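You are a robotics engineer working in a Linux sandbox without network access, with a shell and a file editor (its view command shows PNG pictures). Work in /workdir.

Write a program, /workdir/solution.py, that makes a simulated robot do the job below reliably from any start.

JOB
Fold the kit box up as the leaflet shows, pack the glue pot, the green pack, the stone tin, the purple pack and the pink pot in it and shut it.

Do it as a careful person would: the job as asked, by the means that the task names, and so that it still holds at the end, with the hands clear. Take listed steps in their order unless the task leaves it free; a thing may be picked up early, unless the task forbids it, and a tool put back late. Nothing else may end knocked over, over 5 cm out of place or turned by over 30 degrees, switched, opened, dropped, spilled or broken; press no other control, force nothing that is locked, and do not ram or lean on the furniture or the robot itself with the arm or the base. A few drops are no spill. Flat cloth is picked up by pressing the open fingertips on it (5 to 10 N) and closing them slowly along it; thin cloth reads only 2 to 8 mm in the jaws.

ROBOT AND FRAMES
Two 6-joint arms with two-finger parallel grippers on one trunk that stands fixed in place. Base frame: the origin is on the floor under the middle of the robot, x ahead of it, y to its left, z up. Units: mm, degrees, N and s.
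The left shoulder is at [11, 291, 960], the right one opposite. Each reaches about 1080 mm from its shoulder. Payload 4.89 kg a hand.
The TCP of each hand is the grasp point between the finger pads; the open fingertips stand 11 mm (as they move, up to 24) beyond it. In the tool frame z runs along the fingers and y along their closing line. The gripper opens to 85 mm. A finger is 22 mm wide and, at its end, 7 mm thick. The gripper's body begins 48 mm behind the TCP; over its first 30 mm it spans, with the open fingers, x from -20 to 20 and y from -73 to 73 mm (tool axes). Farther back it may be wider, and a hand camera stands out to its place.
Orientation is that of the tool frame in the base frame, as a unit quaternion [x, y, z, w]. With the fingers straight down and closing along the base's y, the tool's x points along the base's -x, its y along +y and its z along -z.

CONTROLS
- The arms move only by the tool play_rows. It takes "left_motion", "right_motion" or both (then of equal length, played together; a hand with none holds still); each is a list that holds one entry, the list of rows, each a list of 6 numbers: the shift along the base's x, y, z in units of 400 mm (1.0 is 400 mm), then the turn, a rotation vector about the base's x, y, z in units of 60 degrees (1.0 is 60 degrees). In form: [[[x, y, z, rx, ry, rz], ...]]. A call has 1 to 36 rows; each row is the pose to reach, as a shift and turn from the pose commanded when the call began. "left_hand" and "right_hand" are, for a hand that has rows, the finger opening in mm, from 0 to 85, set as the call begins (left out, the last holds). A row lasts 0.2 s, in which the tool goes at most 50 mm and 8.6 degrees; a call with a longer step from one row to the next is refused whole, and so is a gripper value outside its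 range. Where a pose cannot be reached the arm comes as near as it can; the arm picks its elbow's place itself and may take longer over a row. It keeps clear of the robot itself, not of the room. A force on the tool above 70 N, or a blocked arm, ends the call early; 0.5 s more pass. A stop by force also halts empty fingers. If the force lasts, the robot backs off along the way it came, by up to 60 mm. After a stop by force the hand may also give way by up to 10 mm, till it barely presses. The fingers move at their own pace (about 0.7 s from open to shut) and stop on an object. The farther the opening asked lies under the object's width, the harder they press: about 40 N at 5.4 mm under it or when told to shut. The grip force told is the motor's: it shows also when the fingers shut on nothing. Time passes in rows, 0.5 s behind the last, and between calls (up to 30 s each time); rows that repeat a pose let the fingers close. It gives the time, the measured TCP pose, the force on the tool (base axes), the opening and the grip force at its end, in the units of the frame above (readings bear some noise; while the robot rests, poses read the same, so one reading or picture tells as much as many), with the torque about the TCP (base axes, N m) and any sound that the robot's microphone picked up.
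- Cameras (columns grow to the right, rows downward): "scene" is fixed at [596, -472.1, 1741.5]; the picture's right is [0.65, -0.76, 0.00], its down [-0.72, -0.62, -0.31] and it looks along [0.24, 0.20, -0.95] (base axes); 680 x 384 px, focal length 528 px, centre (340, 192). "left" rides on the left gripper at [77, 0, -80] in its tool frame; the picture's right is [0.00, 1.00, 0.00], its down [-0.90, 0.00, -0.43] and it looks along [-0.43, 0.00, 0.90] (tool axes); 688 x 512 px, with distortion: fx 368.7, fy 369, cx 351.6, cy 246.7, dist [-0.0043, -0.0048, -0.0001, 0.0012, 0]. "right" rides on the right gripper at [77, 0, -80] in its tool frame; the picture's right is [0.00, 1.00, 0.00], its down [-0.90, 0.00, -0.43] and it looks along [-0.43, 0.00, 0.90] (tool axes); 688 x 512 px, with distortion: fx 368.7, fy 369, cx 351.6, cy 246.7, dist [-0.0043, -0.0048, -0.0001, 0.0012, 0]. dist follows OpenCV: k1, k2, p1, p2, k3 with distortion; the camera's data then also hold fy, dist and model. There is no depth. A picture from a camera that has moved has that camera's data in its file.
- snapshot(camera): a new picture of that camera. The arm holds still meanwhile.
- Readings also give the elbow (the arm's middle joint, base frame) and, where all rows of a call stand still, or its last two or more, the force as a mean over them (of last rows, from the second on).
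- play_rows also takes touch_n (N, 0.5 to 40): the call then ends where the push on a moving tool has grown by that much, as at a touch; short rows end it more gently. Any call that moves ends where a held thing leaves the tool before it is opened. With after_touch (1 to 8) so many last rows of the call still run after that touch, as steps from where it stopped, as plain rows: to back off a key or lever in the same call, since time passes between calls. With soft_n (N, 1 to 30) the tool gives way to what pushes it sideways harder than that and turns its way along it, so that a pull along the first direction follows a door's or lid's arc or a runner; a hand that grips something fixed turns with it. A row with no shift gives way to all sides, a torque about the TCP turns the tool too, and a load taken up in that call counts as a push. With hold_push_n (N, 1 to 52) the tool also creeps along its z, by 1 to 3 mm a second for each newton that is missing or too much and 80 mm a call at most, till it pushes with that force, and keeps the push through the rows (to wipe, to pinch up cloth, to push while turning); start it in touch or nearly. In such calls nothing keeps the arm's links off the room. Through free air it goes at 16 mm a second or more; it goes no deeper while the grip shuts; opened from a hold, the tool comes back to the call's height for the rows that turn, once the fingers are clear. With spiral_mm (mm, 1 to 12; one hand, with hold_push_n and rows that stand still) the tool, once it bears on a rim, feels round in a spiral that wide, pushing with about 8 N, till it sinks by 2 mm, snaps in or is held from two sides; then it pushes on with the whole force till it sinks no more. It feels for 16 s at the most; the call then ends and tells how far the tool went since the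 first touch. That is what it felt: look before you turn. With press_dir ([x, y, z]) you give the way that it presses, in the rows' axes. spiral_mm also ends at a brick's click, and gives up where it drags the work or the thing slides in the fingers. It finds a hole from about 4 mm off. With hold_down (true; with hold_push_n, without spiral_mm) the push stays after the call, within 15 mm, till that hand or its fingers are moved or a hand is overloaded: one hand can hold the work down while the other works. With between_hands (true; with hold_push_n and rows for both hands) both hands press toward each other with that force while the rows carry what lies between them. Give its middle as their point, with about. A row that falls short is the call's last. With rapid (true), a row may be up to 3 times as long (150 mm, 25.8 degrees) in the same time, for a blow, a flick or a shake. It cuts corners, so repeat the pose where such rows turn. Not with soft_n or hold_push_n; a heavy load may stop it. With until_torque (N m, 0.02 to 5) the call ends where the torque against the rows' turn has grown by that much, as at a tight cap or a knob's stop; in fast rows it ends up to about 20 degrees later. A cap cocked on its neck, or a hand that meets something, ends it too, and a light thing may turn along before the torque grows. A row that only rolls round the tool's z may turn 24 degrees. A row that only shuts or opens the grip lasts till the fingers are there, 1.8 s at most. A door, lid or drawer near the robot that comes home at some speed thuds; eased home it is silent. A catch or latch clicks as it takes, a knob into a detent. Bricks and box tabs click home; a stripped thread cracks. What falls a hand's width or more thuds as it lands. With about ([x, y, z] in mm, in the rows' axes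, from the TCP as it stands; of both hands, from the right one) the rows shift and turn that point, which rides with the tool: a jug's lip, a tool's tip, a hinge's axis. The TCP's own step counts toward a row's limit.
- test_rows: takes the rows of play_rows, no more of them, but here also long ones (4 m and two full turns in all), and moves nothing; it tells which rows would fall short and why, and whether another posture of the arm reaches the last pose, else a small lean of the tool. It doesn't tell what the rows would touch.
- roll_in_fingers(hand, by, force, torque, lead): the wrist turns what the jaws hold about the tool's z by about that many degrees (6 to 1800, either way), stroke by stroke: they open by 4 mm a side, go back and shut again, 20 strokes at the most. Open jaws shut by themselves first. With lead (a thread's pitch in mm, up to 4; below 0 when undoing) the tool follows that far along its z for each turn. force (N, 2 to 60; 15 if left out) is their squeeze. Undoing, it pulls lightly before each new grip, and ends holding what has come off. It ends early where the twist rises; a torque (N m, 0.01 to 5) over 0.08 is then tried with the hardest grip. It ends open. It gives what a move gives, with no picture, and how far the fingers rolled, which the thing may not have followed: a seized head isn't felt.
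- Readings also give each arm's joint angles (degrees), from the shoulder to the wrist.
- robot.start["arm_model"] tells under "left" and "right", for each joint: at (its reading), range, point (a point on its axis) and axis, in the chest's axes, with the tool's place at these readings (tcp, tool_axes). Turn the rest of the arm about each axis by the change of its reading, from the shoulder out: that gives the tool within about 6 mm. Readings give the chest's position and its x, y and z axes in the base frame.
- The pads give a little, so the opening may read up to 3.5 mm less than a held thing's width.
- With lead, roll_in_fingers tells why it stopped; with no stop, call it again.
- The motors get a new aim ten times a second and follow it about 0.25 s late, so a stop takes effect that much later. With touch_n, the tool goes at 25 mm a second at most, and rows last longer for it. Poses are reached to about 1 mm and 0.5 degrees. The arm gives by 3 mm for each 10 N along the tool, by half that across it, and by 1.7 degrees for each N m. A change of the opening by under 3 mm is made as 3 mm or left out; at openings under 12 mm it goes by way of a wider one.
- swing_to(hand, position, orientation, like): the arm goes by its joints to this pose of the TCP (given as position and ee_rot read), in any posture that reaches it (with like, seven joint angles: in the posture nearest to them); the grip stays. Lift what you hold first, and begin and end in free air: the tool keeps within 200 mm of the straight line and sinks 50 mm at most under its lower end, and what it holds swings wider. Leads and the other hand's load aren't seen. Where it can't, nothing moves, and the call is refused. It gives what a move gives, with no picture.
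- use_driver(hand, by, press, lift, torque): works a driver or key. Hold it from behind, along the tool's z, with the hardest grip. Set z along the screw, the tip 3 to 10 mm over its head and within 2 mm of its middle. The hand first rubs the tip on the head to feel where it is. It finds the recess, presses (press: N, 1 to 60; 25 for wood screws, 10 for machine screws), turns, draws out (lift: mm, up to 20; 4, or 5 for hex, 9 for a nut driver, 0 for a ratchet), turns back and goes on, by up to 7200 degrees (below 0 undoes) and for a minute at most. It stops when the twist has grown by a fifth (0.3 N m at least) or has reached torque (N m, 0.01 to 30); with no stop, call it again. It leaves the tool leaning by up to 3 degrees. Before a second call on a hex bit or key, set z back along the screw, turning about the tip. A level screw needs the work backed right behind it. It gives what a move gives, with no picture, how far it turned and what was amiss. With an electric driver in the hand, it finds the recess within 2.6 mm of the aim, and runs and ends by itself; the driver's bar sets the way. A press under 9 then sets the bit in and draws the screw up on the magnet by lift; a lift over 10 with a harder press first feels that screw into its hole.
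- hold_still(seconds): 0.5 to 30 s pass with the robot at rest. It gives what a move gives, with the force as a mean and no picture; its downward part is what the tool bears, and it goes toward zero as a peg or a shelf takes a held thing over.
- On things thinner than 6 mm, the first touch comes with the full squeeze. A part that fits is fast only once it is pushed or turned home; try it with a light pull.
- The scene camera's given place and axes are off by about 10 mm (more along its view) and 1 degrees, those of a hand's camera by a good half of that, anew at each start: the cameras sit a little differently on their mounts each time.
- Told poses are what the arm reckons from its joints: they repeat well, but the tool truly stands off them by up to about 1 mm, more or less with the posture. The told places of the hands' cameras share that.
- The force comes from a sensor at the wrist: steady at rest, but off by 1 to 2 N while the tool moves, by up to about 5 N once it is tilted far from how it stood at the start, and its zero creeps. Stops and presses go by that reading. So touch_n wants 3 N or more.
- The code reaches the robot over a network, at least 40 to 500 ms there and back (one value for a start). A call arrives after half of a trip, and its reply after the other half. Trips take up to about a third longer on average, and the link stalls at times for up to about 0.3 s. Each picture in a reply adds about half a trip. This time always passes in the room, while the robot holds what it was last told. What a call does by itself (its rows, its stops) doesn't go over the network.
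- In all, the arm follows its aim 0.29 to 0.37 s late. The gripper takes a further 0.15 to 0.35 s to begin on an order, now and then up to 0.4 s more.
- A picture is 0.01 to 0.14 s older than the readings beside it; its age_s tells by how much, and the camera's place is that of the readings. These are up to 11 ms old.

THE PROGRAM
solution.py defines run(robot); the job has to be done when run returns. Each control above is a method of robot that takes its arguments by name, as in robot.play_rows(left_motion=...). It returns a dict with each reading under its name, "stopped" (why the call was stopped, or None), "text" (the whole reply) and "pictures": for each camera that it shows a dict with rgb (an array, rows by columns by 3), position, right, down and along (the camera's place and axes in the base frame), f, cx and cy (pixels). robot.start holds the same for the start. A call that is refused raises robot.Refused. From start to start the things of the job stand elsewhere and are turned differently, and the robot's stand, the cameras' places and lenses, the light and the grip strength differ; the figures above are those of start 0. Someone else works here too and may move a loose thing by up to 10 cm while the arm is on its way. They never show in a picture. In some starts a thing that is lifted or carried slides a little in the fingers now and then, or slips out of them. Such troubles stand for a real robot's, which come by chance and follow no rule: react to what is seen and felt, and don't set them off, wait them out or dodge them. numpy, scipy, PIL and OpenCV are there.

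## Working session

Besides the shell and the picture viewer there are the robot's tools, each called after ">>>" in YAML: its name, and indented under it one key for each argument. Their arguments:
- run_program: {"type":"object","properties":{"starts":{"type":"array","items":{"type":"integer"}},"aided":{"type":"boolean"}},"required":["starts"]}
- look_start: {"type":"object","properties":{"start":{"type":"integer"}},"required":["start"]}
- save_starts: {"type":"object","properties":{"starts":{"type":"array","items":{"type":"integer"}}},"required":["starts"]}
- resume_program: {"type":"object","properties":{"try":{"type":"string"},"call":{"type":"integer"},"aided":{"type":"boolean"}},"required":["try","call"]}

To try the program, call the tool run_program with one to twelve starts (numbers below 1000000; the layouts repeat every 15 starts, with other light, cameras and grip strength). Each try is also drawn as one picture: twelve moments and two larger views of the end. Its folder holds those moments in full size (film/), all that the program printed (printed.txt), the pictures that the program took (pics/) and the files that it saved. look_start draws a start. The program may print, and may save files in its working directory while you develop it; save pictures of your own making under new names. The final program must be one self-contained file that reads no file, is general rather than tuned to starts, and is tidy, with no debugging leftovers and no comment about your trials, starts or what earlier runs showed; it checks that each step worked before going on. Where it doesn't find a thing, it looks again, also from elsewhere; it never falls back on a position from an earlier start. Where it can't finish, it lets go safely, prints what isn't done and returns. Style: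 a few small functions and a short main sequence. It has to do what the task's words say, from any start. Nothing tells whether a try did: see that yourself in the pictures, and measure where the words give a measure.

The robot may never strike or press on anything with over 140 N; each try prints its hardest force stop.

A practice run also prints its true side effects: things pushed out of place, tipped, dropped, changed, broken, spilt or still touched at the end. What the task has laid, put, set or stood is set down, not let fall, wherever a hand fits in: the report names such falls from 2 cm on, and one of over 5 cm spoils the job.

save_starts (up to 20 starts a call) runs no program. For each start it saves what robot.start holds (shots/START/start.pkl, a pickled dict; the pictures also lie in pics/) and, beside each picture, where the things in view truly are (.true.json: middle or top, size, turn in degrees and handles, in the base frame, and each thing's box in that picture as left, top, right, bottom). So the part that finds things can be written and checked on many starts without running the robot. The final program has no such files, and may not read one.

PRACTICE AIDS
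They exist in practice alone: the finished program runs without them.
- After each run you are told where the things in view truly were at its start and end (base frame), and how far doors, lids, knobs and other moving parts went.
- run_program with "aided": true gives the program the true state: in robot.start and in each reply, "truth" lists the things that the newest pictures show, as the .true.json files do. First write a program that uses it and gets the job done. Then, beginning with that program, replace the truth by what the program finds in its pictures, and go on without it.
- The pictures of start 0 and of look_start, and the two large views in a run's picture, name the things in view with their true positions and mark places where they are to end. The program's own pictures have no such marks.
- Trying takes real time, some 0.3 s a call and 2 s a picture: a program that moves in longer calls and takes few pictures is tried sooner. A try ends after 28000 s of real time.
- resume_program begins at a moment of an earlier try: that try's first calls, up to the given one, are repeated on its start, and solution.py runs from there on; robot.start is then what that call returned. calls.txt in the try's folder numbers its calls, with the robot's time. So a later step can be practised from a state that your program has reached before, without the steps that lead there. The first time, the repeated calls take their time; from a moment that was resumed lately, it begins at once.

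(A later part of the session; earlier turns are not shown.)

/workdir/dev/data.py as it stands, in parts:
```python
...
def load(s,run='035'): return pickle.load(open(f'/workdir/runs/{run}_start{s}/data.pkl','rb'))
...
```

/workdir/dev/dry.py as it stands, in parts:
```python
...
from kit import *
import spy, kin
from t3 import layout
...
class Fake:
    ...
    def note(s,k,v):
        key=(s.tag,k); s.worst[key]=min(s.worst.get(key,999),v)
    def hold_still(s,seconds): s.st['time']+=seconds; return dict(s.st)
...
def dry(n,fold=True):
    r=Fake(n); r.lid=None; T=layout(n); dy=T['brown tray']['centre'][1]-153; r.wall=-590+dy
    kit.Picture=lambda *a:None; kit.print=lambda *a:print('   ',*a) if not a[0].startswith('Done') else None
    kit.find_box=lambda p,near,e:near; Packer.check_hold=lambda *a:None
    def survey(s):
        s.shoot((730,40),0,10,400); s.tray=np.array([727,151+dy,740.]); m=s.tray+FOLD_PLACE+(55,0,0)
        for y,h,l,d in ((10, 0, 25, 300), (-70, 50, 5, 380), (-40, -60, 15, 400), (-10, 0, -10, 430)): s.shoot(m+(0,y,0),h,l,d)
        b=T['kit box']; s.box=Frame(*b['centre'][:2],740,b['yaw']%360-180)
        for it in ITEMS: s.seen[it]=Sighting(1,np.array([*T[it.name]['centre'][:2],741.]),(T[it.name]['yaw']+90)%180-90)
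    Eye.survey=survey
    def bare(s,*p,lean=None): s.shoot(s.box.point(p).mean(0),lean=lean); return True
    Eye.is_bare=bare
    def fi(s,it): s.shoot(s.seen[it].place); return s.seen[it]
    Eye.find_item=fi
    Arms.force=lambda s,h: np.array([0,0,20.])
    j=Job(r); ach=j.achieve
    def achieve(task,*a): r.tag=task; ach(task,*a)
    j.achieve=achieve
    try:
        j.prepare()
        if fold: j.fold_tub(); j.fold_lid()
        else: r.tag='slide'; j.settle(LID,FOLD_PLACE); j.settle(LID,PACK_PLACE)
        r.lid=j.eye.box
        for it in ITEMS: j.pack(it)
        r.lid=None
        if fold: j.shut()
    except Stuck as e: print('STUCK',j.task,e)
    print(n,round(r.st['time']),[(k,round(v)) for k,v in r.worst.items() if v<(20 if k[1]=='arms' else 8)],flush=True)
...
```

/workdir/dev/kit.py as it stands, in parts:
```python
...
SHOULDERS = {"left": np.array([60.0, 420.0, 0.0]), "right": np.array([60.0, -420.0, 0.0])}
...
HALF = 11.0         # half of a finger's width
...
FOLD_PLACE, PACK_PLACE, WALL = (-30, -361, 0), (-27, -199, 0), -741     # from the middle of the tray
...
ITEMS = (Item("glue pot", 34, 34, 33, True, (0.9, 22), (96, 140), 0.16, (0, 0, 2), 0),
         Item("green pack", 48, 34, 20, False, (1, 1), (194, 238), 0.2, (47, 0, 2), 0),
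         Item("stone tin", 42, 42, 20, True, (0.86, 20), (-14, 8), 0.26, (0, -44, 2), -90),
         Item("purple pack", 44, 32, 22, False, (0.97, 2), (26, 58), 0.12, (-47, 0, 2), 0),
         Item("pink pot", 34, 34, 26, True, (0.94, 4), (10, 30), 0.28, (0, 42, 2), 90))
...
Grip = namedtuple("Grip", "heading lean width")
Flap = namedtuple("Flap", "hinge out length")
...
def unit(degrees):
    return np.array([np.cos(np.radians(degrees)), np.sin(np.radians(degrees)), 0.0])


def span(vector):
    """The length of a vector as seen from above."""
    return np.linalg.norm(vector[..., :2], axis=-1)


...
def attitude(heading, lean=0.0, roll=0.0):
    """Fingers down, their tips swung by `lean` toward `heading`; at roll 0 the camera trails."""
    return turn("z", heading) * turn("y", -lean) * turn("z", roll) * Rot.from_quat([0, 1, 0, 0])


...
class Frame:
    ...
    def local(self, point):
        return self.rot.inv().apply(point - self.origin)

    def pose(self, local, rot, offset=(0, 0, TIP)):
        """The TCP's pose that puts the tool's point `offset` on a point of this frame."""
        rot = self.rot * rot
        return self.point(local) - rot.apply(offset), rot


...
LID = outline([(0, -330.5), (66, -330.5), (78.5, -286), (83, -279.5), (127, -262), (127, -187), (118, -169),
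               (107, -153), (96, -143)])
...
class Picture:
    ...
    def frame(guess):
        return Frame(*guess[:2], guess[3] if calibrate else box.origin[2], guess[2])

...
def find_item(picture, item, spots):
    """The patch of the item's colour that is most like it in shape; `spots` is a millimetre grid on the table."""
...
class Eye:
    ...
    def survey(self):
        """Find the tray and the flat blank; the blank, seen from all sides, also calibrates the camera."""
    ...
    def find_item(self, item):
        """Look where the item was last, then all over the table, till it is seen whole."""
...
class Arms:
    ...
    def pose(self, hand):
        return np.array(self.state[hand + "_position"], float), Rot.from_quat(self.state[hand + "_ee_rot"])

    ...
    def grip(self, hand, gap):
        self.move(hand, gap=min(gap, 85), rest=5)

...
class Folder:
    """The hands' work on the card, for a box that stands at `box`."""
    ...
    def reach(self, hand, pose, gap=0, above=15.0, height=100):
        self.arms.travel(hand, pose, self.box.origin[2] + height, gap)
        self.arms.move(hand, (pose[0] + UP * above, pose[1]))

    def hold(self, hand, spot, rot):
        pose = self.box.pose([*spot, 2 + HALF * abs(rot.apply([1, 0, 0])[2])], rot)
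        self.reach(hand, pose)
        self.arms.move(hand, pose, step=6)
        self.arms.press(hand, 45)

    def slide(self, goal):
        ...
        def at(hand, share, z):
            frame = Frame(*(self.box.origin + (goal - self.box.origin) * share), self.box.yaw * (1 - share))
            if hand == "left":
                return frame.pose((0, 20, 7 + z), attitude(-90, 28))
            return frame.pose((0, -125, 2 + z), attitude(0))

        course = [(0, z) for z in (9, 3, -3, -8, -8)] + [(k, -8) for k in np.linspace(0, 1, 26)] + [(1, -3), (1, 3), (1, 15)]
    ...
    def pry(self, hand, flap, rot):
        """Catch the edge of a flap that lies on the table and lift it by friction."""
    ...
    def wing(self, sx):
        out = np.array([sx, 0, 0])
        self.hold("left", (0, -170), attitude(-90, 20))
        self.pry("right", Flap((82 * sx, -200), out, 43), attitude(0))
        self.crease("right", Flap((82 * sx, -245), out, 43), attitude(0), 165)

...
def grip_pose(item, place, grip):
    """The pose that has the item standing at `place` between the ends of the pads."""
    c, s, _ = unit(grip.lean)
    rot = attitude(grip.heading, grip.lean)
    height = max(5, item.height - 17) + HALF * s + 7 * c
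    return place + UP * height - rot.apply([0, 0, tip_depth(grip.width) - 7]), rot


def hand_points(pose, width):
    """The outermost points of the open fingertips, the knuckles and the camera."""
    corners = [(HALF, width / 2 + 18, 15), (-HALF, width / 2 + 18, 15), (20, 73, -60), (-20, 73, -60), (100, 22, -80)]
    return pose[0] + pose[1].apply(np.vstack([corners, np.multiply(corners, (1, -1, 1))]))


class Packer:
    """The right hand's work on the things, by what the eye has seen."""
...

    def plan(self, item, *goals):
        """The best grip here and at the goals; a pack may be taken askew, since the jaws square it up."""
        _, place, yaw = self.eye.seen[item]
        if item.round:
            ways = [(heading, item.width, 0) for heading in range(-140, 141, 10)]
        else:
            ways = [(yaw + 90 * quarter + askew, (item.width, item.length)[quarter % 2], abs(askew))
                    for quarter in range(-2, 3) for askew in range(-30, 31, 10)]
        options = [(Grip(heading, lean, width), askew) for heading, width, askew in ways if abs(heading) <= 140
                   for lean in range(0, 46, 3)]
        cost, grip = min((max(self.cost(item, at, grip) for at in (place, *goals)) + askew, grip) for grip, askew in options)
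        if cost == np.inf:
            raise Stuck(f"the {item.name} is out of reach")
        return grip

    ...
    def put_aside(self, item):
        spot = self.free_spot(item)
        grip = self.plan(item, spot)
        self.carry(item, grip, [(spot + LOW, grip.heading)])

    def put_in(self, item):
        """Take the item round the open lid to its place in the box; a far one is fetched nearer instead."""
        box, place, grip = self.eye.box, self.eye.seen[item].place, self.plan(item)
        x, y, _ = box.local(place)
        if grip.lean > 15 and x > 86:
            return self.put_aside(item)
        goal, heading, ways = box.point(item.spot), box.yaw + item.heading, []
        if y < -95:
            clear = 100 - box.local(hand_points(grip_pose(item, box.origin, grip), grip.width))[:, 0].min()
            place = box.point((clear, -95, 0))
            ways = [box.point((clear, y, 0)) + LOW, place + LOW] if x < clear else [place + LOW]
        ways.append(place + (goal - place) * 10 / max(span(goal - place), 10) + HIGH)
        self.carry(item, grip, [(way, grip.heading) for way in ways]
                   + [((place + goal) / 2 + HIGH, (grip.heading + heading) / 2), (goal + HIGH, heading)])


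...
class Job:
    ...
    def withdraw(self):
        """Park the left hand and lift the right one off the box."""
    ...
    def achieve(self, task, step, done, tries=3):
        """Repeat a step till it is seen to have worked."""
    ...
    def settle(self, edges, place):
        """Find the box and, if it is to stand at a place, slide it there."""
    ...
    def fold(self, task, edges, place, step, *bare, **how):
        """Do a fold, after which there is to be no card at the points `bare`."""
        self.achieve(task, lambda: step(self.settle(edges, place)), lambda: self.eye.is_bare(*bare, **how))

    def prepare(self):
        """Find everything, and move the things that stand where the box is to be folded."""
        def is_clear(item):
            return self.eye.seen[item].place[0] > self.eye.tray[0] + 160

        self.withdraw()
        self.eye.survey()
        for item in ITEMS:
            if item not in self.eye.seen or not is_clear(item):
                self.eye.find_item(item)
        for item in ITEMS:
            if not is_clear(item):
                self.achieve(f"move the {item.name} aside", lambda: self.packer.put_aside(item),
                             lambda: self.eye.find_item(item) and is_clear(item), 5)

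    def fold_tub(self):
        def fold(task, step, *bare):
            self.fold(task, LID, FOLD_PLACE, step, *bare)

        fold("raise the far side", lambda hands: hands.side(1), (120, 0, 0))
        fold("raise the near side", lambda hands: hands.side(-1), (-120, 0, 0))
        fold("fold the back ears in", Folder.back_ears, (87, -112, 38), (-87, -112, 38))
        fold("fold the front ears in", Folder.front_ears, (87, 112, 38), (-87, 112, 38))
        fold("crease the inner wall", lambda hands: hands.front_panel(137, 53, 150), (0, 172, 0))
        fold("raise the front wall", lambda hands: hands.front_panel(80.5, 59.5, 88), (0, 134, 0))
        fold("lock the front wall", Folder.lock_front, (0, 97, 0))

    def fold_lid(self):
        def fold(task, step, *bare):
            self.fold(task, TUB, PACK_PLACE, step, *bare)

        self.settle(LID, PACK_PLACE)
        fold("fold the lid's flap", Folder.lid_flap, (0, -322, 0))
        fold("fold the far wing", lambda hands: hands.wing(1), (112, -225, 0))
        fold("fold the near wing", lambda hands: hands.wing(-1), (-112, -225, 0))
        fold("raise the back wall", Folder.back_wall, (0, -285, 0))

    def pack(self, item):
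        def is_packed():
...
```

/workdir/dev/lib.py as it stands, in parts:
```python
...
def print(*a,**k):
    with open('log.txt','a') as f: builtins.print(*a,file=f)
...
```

```bash
cd /workdir/dev && python3 - <<'E'
s=open('dry.py').read()
s=s.replace("        key=(s.tag,k);","        if V and v<(20 if k=='arms' else 5): print('  ',s.tag,k,round(v),np.round(s.st['left_position']),np.round(s.st['right_position']),Rot.from_quat(s.st['right_ee_rot']).apply([[0,0,1],[1,0,0]]).round(2).tolist(),[f.name for f in traceback.extract_stack()[-7:-3]])\n        key=(s.tag,k);")
s=s.replace("import spy, kin","import spy, kin, os, traceback\nV=os.environ.get('V')")
s=s.replace("    j=Job(r);","    if V and not hasattr(Packer,'pl'):\n        Packer.pl=Packer.plan; Packer.plan=lambda s,it,*g:(lambda v:(print(it.name,s.eye.seen[it].place,v,g),v)[1])(s.pl(it,*g))\n    j=Job(r);")
open('dry.py','w').write(s)
E
(V=1 python3 dry.py 7f 0 1 > /tmp/d1.txt & V=1 python3 dry.py 4 8 14 > /tmp/d2.txt; wait; cat /tmp/d1.txt /tmp/d2.txt | sed 's/np.float64//g' | cut -c1-220)
```

```text
   fold the far wing arms 17 [ 697. -207.  738.] [ 834. -248.  762.] [[0.0, -0.0, -1.0], [-1.0, 0.0, -0.0]] ['<lambda>', 'wing', 'pry', 'move']
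   fold the far wing arms 16 [ 697. -207.  738.] [ 832. -248.  762.] [[0.0, -0.0, -1.0], [-1.0, 0.0, -0.0]] ['<lambda>', 'wing', 'pry', 'move']
   fold the far wing arms 16 [ 697. -207.  738.] [ 832. -248.  762.] [[0.0, -0.0, -1.0], [-1.0, 0.0, -0.0]] ['<lambda>', 'wing', 'pry', 'move']
   fold the far wing arms 14 [ 697. -207.  738.] [ 830. -248.  762.] [[0.0, -0.0, -1.0], [-1.0, 0.0, -0.0]] ['<lambda>', 'wing', 'pry', 'move']
   fold the far wing arms 14 [ 697. -207.  738.] [ 830. -248.  762.] [[0.0, -0.0, -1.0], [-1.0, 0.0, -0.0]] ['<lambda>', 'wing', 'pry', 'move']
   fold the far wing arms 12 [ 697. -207.  738.] [ 828. -248.  762.] [[0.0, -0.0, -1.0], [-1.0, 0.0, -0.0]] ['<lambda>', 'wing', 'pry', 'move']
   fold the far wing arms 12 [ 697. -207.  738.] [ 828. -248.  762.] [[0.0, -0.0, -1.0], [-1.0, 0.0, -0.0]] ['<lambda>', 'wing', 'pry', 'move']
   fold the far wing arms 10 [ 697. -207.  738.] [ 826. -248.  762.] [[0.0, -0.0, -1.0], [-1.0, 0.0, -0.0]] ['<lambda>', 'wing', 'pry', 'move']
   fold the far wing arms 10 [ 697. -207.  738.] [ 826. -248.  762.] [[0.0, -0.0, -1.0], [-1.0, 0.0, -0.0]] ['<lambda>', 'wing', 'pry', 'move']
   fold the far wing arms 8 [ 697. -207.  738.] [ 824. -248.  762.] [[0.0, -0.0, -1.0], [-1.0, 0.0, -0.0]] ['<lambda>', 'wing', 'pry', 'move']
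   fold the far wing arms 8 [ 697. -207.  738.] [ 824. -248.  762.] [[0.0, -0.0, -1.0], [-1.0, 0.0, -0.0]] ['<lambda>', 'wing', 'pry', 'move']
   fold the far wing arms 4 [ 697. -207.  738.] [ 819. -248.  762.] [[0.0, -0.0, -1.0], [-1.0, 0.0, -0.0]] ['<lambda>', 'wing', 'pry', 'move']
   fold the far wing arms 2 [ 697. -207.  738.] [ 817. -248.  768.] [[0.0, -0.0, -1.0], [-1.0, 0.0, -0.0]] ['<lambda>', 'wing', 'pry', 'move']
   fold the far wing arms -1 [ 697. -207.  738.] [ 812. -248.  776.] [[0.0, -0.0, -1.0], [-1.0, 0.0, -0.0]] ['<lambda>', 'wing', 'pry', 'move']
   fold the far wing arms -2 [ 697. -207.  738.] [ 809. -248.  778.] [[0.0, -0.0, -1.0], [-1.0, 0.0, -0.0]] ['<lambda>', 'wing', 'pry', 'move']
   fold the far wing arms -2 [ 697. -207.  738.] [ 809. -248.  778.] [[0.0, -0.0, -1.0], [-1.0, 0.0, -0.0]] ['<lambda>', 'wing', 'pry', 'move']
   fold the far wing arms -2 [ 697. -207.  738.] [ 809. -248.  778.] [[0.0, -0.0, -1.0], [-1.0, 0.0, -0.0]] ['<lambda>', 'wing', 'pry', 'move']
   fold the far wing arms 3 [ 697. -207.  738.] [ 815. -248.  784.] [[0.0, -0.0, -1.0], [-1.0, 0.0, -0.0]] ['<lambda>', 'wing', 'pry', 'move']
glue pot [957. -94. 741.] Grip(heading=0, lean=12, width=34) ()
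green pack [ 986. -201.  741.] Grip(heading=-23.0, lean=12, width=48) ()
stone tin [ 951. -314.  741.] Grip(heading=0, lean=0, width=42) ()
purple pack [ 934. -426.  741.] Grip(heading=-89.0, lean=6, width=32) ()
pink pot [ 998. -401.  741.] Grip(heading=-10, lean=6, width=34) ()
7 971 [(('fold the far wing', 'arms'), -2)]
glue pot [976. -88. 741.] Grip(heading=10, lean=15, width=34) ()
green pack [1012. -204.  741.] Grip(heading=-21.0, lean=21, width=34) ()
green pack [1012. -204.  741.] Grip(heading=-21.0, lean=21, width=34) (array([ 927., -220.,  740.]),)
green pack [ 927. -220.  740.] Grip(heading=-21.0, lean=0, width=34) ()
stone tin [ 952. -333.  741.] Grip(heading=0, lean=0, width=42) ()
purple pack [1007. -447.  741.] Grip(heading=-22.0, lean=30, width=44) ()
purple pack [1007. -447.  741.] Grip(heading=-22.0, lean=30, width=44) (array([ 947., -385.,  740.]),)
   pack the purple pack lid -8 [560. 290. 960.] [ 940. -382.  789.] [[0.46, -0.19, -0.87], [-0.8, 0.32, -0.5]] ['put_aside', 'carry', 'shift', 'move']
   pack the purple pack lid -12 [560. 290. 960.] [ 940. -382.  771.] [[0.46, -0.19, -0.87], [-0.8, 0.32, -0.5]] ['put_aside', 'carry', 'shift', 'move']
   pack the purple pack lid -12 [560. 290. 960.] [ 940. -382.  766.] [[0.46, -0.19, -0.87], [-0.8, 0.32, -0.5]] ['put_aside', 'carry', 'shift', 'move']
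   pack the purple pack lid -12 [560. 290. 960.] [ 940. -382.  766.] [[0.46, -0.19, -0.87], [-0.8, 0.32, -0.5]] ['put_aside', 'carry', 'grip', 'move']
   pack the purple pack lid -12 [560. 290. 960.] [ 940. -382.  766.] [[0.46, -0.19, -0.87], [-0.8, 0.32, -0.5]] ['put_aside', 'carry', 'grip', 'move']
   pack the purple pack lid -14 [560. 290. 960.] [ 936. -381.  777.] [[0.46, -0.19, -0.87], [-0.8, 0.32, -0.5]] ['put_aside', 'carry', 'shift', 'move']
purple pack [ 947. -385.  740.] Grip(heading=-2.0, lean=0, width=44) ()
pink pot [1024. -365.  741.] Grip(heading=0, lean=15, width=34) ()
0 285 [(('pack the purple pack', 'lid'), -14)]
glue pot [ 944. -353.  741.] Grip(heading=0, lean=0, width=34) ()
green pack [ 914. -478.  741.] Grip(heading=-68.0, lean=21, width=48) ()
green pack [ 914. -478.  741.] Grip(heading=-68.0, lean=21, width=48) (array([ 912., -385.,  740.]),)
green pack [ 912. -385.  740.] Grip(heading=22.0, lean=0, width=34) ()
stone tin [991. -15. 741.] Grip(heading=20, lean=27, width=42) ()
stone tin [991. -15. 741.] Grip(heading=0, lean=33, width=42) (array([ 902., -135.,  740.]),)
   pack the stone tin lid -8 [560. 290. 960.] [ 894. -135.  789.] [[0.54, 0.0, -0.84], [-0.84, 0.0, -0.54]] ['put_aside', 'carry', 'shift', 'move']
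   pack the stone tin lid -26 [560. 290. 960.] [ 894. -135.  771.] [[0.54, 0.0, -0.84], [-0.84, 0.0, -0.54]] ['put_aside', 'carry', 'shift', 'move']
   pack the stone tin lid -30 [560. 290. 960.] [ 894. -135.  766.] [[0.54, 0.0, -0.84], [-0.84, 0.0, -0.54]] ['put_aside', 'carry', 'shift', 'move']
   pack the stone tin lid -30 [560. 290. 960.] [ 894. -135.  766.] [[0.54, 0.0, -0.84], [-0.84, 0.0, -0.54]] ['put_aside', 'carry', 'grip', 'move']
   pack the stone tin lid -30 [560. 290. 960.] [ 894. -135.  766.] [[0.54, 0.0, -0.84], [-0.84, 0.0, -0.54]] ['put_aside', 'carry', 'grip', 'move']
   pack the stone tin lid -20 [560. 290. 960.] [ 889. -135.  777.] [[0.54, 0.0, -0.84], [-0.84, 0.0, -0.54]] ['put_aside', 'carry', 'shift', 'move']
stone tin [ 902. -135.  740.] Grip(heading=0, lean=0, width=42) ()
purple pack [ 985. -139.  741.] Grip(heading=23.0, lean=15, width=32) ()
pink pot [ 981. -473.  741.] Grip(heading=-70, lean=18, width=34) ()
pink pot [ 981. -473.  741.] Grip(heading=-70, lean=18, width=34) (array([ 947., -385.,  740.]),)
pink pot [ 947. -385.  740.] Grip(heading=0, lean=0, width=34) ()
1 311 [(('pack the stone tin', 'lid'), -30)]
glue pot [ 978. -110.  741.] Grip(heading=0, lean=15, width=34) ()
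green pack [ 992. -183.  741.] Grip(heading=-29.0, lean=18, width=34) ()
green pack [ 992. -183.  741.] Grip(heading=-29.0, lean=18, width=34) (array([ 922., -200.,  740.]),)
green pack [ 922. -200.  740.] Grip(heading=-29.0, lean=0, width=34) ()
stone tin [ 996. -259.  741.] Grip(heading=0, lean=9, width=42) ()
purple pack [1024.  -17.  741.] Grip(heading=31.0, lean=39, width=44) ()
purple pack [1024.  -17.  741.] Grip(heading=1.0, lean=45, width=44) (array([ 902., -135.,  740.]),)
   pack the purple pack lid 4 [560. 290. 960.] [998. -17. 785.] [[0.71, 0.01, -0.71], [-0.71, -0.01, -0.71]] ['put_aside', 'carry', 'pick', 'move']
   pack the purple pack lid -9 [560. 290. 960.] [1010.  -17.  772.] [[0.71, 0.01, -0.71], [-0.71, -0.01, -0.71]] ['put_aside', 'carry', 'pick', 'move']
   pack the purple pack lid -6 [560. 290. 960.] [1014.  -17.  769.] [[0.71, 0.01, -0.71], [-0.71, -0.01, -0.71]] ['put_aside', 'carry', 'pick', 'move']
   pack the purple pack lid -6 [560. 290. 960.] [1014.  -17.  769.] [[0.71, 0.01, -0.71], [-0.71, -0.01, -0.71]] ['carry', 'pick', 'grip', 'move']
   pack the purple pack lid -6 [560. 290. 960.] [1014.  -17.  769.] [[0.71, 0.01, -0.71], [-0.71, -0.01, -0.71]] ['carry', 'pick', 'grip', 'move']
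   pack the purple pack lid -4 [560. 290. 960.] [1014.  -17.  776.] [[0.71, 0.01, -0.71], [-0.71, -0.01, -0.71]] ['put_aside', 'carry', 'pick', 'move']
   pack the purple pack lid -33 [560. 290. 960.] [ 922. -102.  809.] [[0.71, 0.01, -0.71], [-0.71, -0.01, -0.71]] ['put_in', 'put_aside', 'carry', 'move']
   pack the purple pack lid -35 [560. 290. 960.] [ 892. -135.  810.] [[0.71, 0.01, -0.71], [-0.71, -0.01, -0.71]] ['put_in', 'put_aside', 'carry', 'move']
   pack the purple pack lid -39 [560. 290. 960.] [ 892. -135.  806.] [[0.71, 0.01, -0.71], [-0.71, -0.01, -0.71]] ['put_aside', 'carry', 'shift', 'move']
   pack the purple pack lid -57 [560. 290. 960.] [ 892. -135.  788.] [[0.71, 0.01, -0.71], [-0.71, -0.01, -0.71]] ['put_aside', 'carry', 'shift', 'move']
   pack the purple pack lid -67 [560. 290. 960.] [ 892. -135.  770.] [[0.71, 0.01, -0.71], [-0.71, -0.01, -0.71]] ['put_aside', 'carry', 'shift', 'move']
   pack the purple pack lid -71 [560. 290. 960.] [ 892. -135.  765.] [[0.71, 0.01, -0.71], [-0.71, -0.01, -0.71]] ['put_aside', 'carry', 'shift', 'move']
   pack the purple pack lid -71 [560. 290. 960.] [ 892. -135.  765.] [[0.71, 0.01, -0.71], [-0.71, -0.01, -0.71]] ['put_aside', 'carry', 'grip', 'move']
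   pack the purple pack lid -71 [560. 290. 960.] [ 892. -135.  765.] [[0.71, 0.01, -0.71], [-0.71, -0.01, -0.71]] ['put_aside', 'carry', 'grip', 'move']
   pack the purple pack lid -67 [560. 290. 960.] [ 886. -135.  774.] [[0.71, 0.01, -0.71], [-0.71, -0.01, -0.71]] ['put_aside', 'carry', 'shift', 'move']
   pack the purple pack lid -33 [560. 290. 960.] [ 862. -136.  811.] [[0.71, 0.01, -0.71], [-0.71, -0.01, -0.71]] ['put_aside', 'carry', 'shift', 'move']
   pack the purple pack lid -24 [560. 290. 960.] [ 856. -136.  820.] [[0.71, 0.01, -0.71], [-0.71, -0.01, -0.71]] ['put_aside', 'carry', 'shift', 'move']
   pack the purple pack lid -24 [560. 290. 960.] [ 856. -136.  820.] [[0.71, 0.01, -0.71], [-0.71, -0.01, -0.71]] ['achieve', 'withdraw', 'travel', 'move']
   pack the purple pack lid -24 [560. 290. 960.] [ 856. -136.  820.] [[0.71, 0.01, -0.71], [-0.71, -0.01, -0.71]] ['achieve', 'withdraw', 'travel', 'move']
purple pack [ 902. -135.  740.] Grip(heading=31.0, lean=0, width=44) ()
pink pot [ 962. -466.  741.] Grip(heading=-90, lean=15, width=34) ()
4 284 [(('pack the purple pack', 'lid'), -71)]
glue pot [ 998. -252.  741.] Grip(heading=10, lean=9, width=34) ()
green pack [976. -12. 741.] Grip(heading=64.0, lean=39, width=48) ()
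green pack [976. -12. 741.] Grip(heading=64.0, lean=39, width=48) (array([ 902., -135.,  740.]),)
   pack the green pack lid 2 [560. 290. 960.] [961. -43. 801.] [[0.28, 0.57, -0.78], [-0.34, -0.7, -0.63]] ['put_aside', 'carry', 'pick', 'move']
   pack the green pack lid -6 [560. 290. 960.] [966. -33. 787.] [[0.28, 0.57, -0.78], [-0.34, -0.7, -0.63]] ['put_aside', 'carry', 'pick', 'move']
   pack the green pack lid -18 [560. 290. 960.] [971. -22. 773.] [[0.28, 0.57, -0.78], [-0.34, -0.7, -0.63]] ['put_aside', 'carry', 'pick', 'move']
   pack the green pack lid -16 [560. 290. 960.] [972. -20. 769.] [[0.28, 0.57, -0.78], [-0.34, -0.7, -0.63]] ['put_aside', 'carry', 'pick', 'move']
   pack the green pack lid -16 [560. 290. 960.] [972. -20. 769.] [[0.28, 0.57, -0.78], [-0.34, -0.7, -0.63]] ['carry', 'pick', 'grip', 'move']
   pack the green pack lid -16 [560. 290. 960.] [972. -20. 769.] [[0.28, 0.57, -0.78], [-0.34, -0.7, -0.63]] ['carry', 'pick', 'grip', 'move']
   pack the green pack lid -15 [560. 290. 960.] [972. -20. 777.] [[0.28, 0.57, -0.78], [-0.34, -0.7, -0.63]] ['put_aside', 'carry', 'pick', 'move']
   pack the green pack lid 4 [560. 290. 960.] [968. -28. 803.] [[0.28, 0.57, -0.78], [-0.34, -0.7, -0.63]] ['put_aside', 'carry', 'pick', 'move']
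   pack the green pack lid -13 [560. 290. 960.] [ 898. -143.  788.] [[0.28, 0.57, -0.78], [-0.34, -0.7, -0.63]] ['put_aside', 'carry', 'shift', 'move']
   pack the green pack lid -31 [560. 290. 960.] [ 898. -143.  770.] [[0.28, 0.57, -0.78], [-0.34, -0.7, -0.63]] ['put_aside', 'carry', 'shift', 'move']
   pack the green pack lid -35 [560. 290. 960.] [ 898. -143.  765.] [[0.28, 0.57, -0.78], [-0.34, -0.7, -0.63]] ['put_aside', 'carry', 'shift', 'move']
   pack the green pack lid -35 [560. 290. 960.] [ 898. -143.  765.] [[0.28, 0.57, -0.78], [-0.34, -0.7, -0.63]] ['put_aside', 'carry', 'grip', 'move']
   pack the green pack lid -35 [560. 290. 960.] [ 898. -143.  765.] [[0.28, 0.57, -0.78], [-0.34, -0.7, -0.63]] ['put_aside', 'carry', 'grip', 'move']
   pack the green pack lid -25 [560. 290. 960.] [ 896. -148.  775.] [[0.28, 0.57, -0.78], [-0.34, -0.7, -0.63]] ['put_aside', 'carry', 'shift', 'move']
   pack the green pack lid -4 [560. 290. 960.] [ 866. -155.  842.] [[0.27, 0.5, -0.82], [-0.45, -0.69, -0.57]] ['is_packed', 'find_box', 'shoot', 'move']
green pack [ 902. -135.  740.] Grip(heading=-26.0, lean=0, width=34) ()
stone tin [ 972. -166.  741.] Grip(heading=0, lean=9, width=42) ()
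purple pack [ 991. -424.  741.] Grip(heading=-64.0, lean=12, width=32) ()
pink pot [ 924. -481.  741.] Grip(heading=-70, lean=21, width=34) ()
pink pot [ 924. -481.  741.] Grip(heading=-70, lean=21, width=34) (array([ 922., -385.,  740.]),)
pink pot [ 922. -385.  740.] Grip(heading=0, lean=0, width=34) ()
8 285 [(('pack the green pack', 'lid'), -35)]
   slide IKleft -40 [ 767. -186.  840.] [ 682. -317.  781.] [[-0.0, 0.0, -1.0], [-0.84, 0.54, 0.0]] ['slide', 'reach', 'travel', 'move']
glue pot [1012. -112.  741.] Grip(heading=0, lean=24, width=34) ()
glue pot [1012. -112.  741.] Grip(heading=-10, lean=27, width=34) (array([ 907., -150.,  740.]),)
glue pot [ 907. -150.  740.] Grip(heading=0, lean=0, width=34) ()
green pack [ 985. -199.  741.] Grip(heading=-19.0, lean=12, width=34) ()
stone tin [ 912. -374.  741.] Grip(heading=0, lean=0, width=42) ()
purple pack [1000. -293.  741.] Grip(heading=35.0, lean=12, width=44) ()
pink pot [1012. -427.  741.] Grip(heading=-40, lean=12, width=34) ()
14 261 [(('', 'wall'), 6), (('slide', 'IKleft'), -40), (('pack the glue pot', 'lid'), 5)]
```

```bash
cd /workdir/dev && python3 - <<'E'
s=open('kit.py').read()
def rep(a,b):
    global s
    assert s.count(a)==1,(s.count(a),a)
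    s=s.replace(a,b)
rep('''            if hand == "left":
                return frame.pose((0, 20, 7 + z), attitude(-90, 28))
            return frame.pose((0, -125, 2 + z), attitude(0))
''','''            if hand == "left":
                return frame.pose((0, 20, 7 + z), attitude(-75 - frame.yaw, 28))
            return frame.pose((0, -125, 2 + z), attitude(-frame.yaw))
''')
rep('''        self.hold("left", (0, -170), attitude(-90, 20))
        self.pry("right", Flap((82''','''        self.hold("left", (-20 * sx, -170), attitude(-90, 20))
        self.pry("right", Flap((82''')
a=s.index("def hand_points"); b=s.index("    def plan(self")
s=s[:a]+'''def hand_balls(pose, width):
    """Centres and radii of balls round the right hand's open fingertips, knuckles, camera and three wrist joints."""
    corners = [(HALF, width / 2 + 18, 15), (-HALF, width / 2 + 18, 15), (20, 73, -60), (-20, 73, -60), (100, 22, -80)]
    hand = pose[0] + pose[1].apply(np.vstack([corners, np.multiply(corners, (1, -1, 1))]))
    along = pose[1].apply([0, 0, 1])
    wrist = pose[0] - 242 * along
    x, y, _ = wrist - SHOULDERS["right"]
    right = unit(np.degrees(np.arctan2(y, x) - np.arcsin(127 / np.hypot(x, y))) - 90)
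    back = np.cross(along, right)
    middle = wrist + 100 * back / np.linalg.norm(back)
    return np.vstack([hand, wrist, middle, middle + 145 * right]), np.array([0] * len(hand) + [45] * 3)


class Packer:
    """The right hand's work on the things, by what the eye has seen."""

    def __init__(self, arms, eye):
        self.arms, self.eye = arms, eye
        self.box_stands = False

    def room(self, item, points, radii):
        """How far the balls keep from the other things, the box's walls and its open lid."""
        x, y, z = self.eye.box.local(points).T
        gaps = [z - radii]
        if self.box_stands:
            gaps.append(np.maximum(abs(np.maximum(abs(x) - 86, abs(y) - 77)), z - 54) - radii)
            gaps.append(np.max([abs(x) - 86, abs(y + 187) - 68, z - np.minimum(164, -0.73 * y)], axis=0) - radii)
        for other, sighting in self.eye.seen.items():
            if other is not item:
                radius = np.hypot(other.length, 0 if other.round else other.width) / 2
                gaps.append(np.maximum(span(points - sighting.place) - radius, z - other.height - 6) - radii)
        return np.min(gaps[1:] + [gaps[0] + 8])

    def cost(self, item, place, grip):
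        """Low for an upright grip with room round it, endless for one out of reach."""
        points, radii = hand_balls(grip_pose(item, place, grip), grip.width)
        wrist = points[-3]
        if span(wrist - SHOULDERS["right"]) > 799 + 115 * unit(grip.lean)[0] or wrist[1] < self.eye.tray[1] + WALL + 190:
            return np.inf
        return grip.lean + abs(grip.heading) / 20 + 4 * max(0, 8 - self.room(item, points, radii))

'''+s[b:]
rep("        gaps = [z - radii]\n","        gaps = [z - radii + 8]\n")
rep("np.min(gaps[1:] + [gaps[0] + 8])","np.min(gaps)")
rep("if grip.lean > 15 and x > 86:","if grip.lean > 18 and x > 86:")
rep("            clear = 100 - box.local(hand_points(grip_pose(item, box.origin, grip), grip.width))[:, 0].min()\n",
    "            clear = 100 - box.local(hand_balls(grip_pose(item, box.origin, grip), grip.width)[0][:-3])[:, 0].min()\n")
a=s.index("    def prepare(self"); b=s.index("    def fold_tub")
s=s[:a]+'''    def put_aside_unless(self, item, is_fine):
        def done():
            return is_fine(self.eye.find_item(item).place)

        if not done():
            self.achieve(f"move the {item.name} to a better place", lambda: self.packer.put_aside(item), done, 5)

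    def prepare(self):
        """Find everything, draw the blank to where both hands reach it, and the things to where the right one does."""
        def is_clear(place):
            return place[0] > self.eye.tray[0] + 162

        self.withdraw()
        self.eye.survey()
        for item in ITEMS:
            if item not in self.eye.seen or not is_clear(self.eye.seen[item].place):
                self.put_aside_unless(item, is_clear)
        self.settle(LID, FOLD_PLACE)
        for item in ITEMS:
            self.put_aside_unless(item, lambda place: is_clear(place) and self.packer.plan(item).lean <= 12)

'''+s[b:]
rep('''        fold("raise the back wall", Folder.back_wall, (0, -285, 0))
''','''        fold("raise the back wall", Folder.back_wall, (0, -285, 0))
        self.packer.box_stands = True
''')
open('kit.py','w').write(s)
s=open('dry.py').read()
s=s.replace("r.lid=j.eye.box","r.lid=j.eye.box; j.packer.box_stands=True")
open('dry.py','w').write(s)
E
python3 - <<'E'
import sys; sys.path.insert(0,'/workdir/dev')
from kit import *; import kin
k=kin.load(7)['right']
for pl,g in (((1000,-100,740),Grip(10,27,34)),((950,-450,740),Grip(-70,21,34))):
    p=grip_pose(ITEMS[0],np.array(pl),g); q,e=k.ik(p[0],p[1].as_matrix()); P,R,ax,pt=k.fk(q)
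    z=R[:,2]; W=P-242*z; n=ax[3]*np.sign((W-pt[3])@ax[3]); a5=ax[4]*np.sign((pt[4]-W)@ax[4]); W4=W+99.7*a5
    print(hand_balls(p,34)[0][-3:].round(),np.round([W,W4,W4-145*n]))
E
(python3 dry.py 0 1 2 3 4 5 6 7f > /tmp/d1.txt & python3 dry.py 8 9 10 11 12 13 14 > /tmp/d2.txt; wait; cat /tmp/d1.txt /tmp/d2.txt)
```

```text
[[ 885. -120.  997.]
 [ 797. -138.  952.]
 [ 827. -280.  952.]] [[ 885. -120.  997.]
 [ 797. -138.  952.]
 [ 826. -280.  952.]]
[[ 918. -363. 1007.]
 [ 820. -355.  991.]
 [ 808. -500.  991.]] [[ 918. -363. 1007.]
 [ 820. -354.  991.]
 [ 807. -499.  991.]]
0 327 []
1 331 []
2 243 []
3 283 []
4 329 []
5 294 []
6 267 []
7 982 [(('fold the far wing', 'arms'), 14)]
8 291 []
9 266 []
10 328 []
11 291 []
12 285 []
13 285 []
14 268 [(('', 'wall'), 6)]
```

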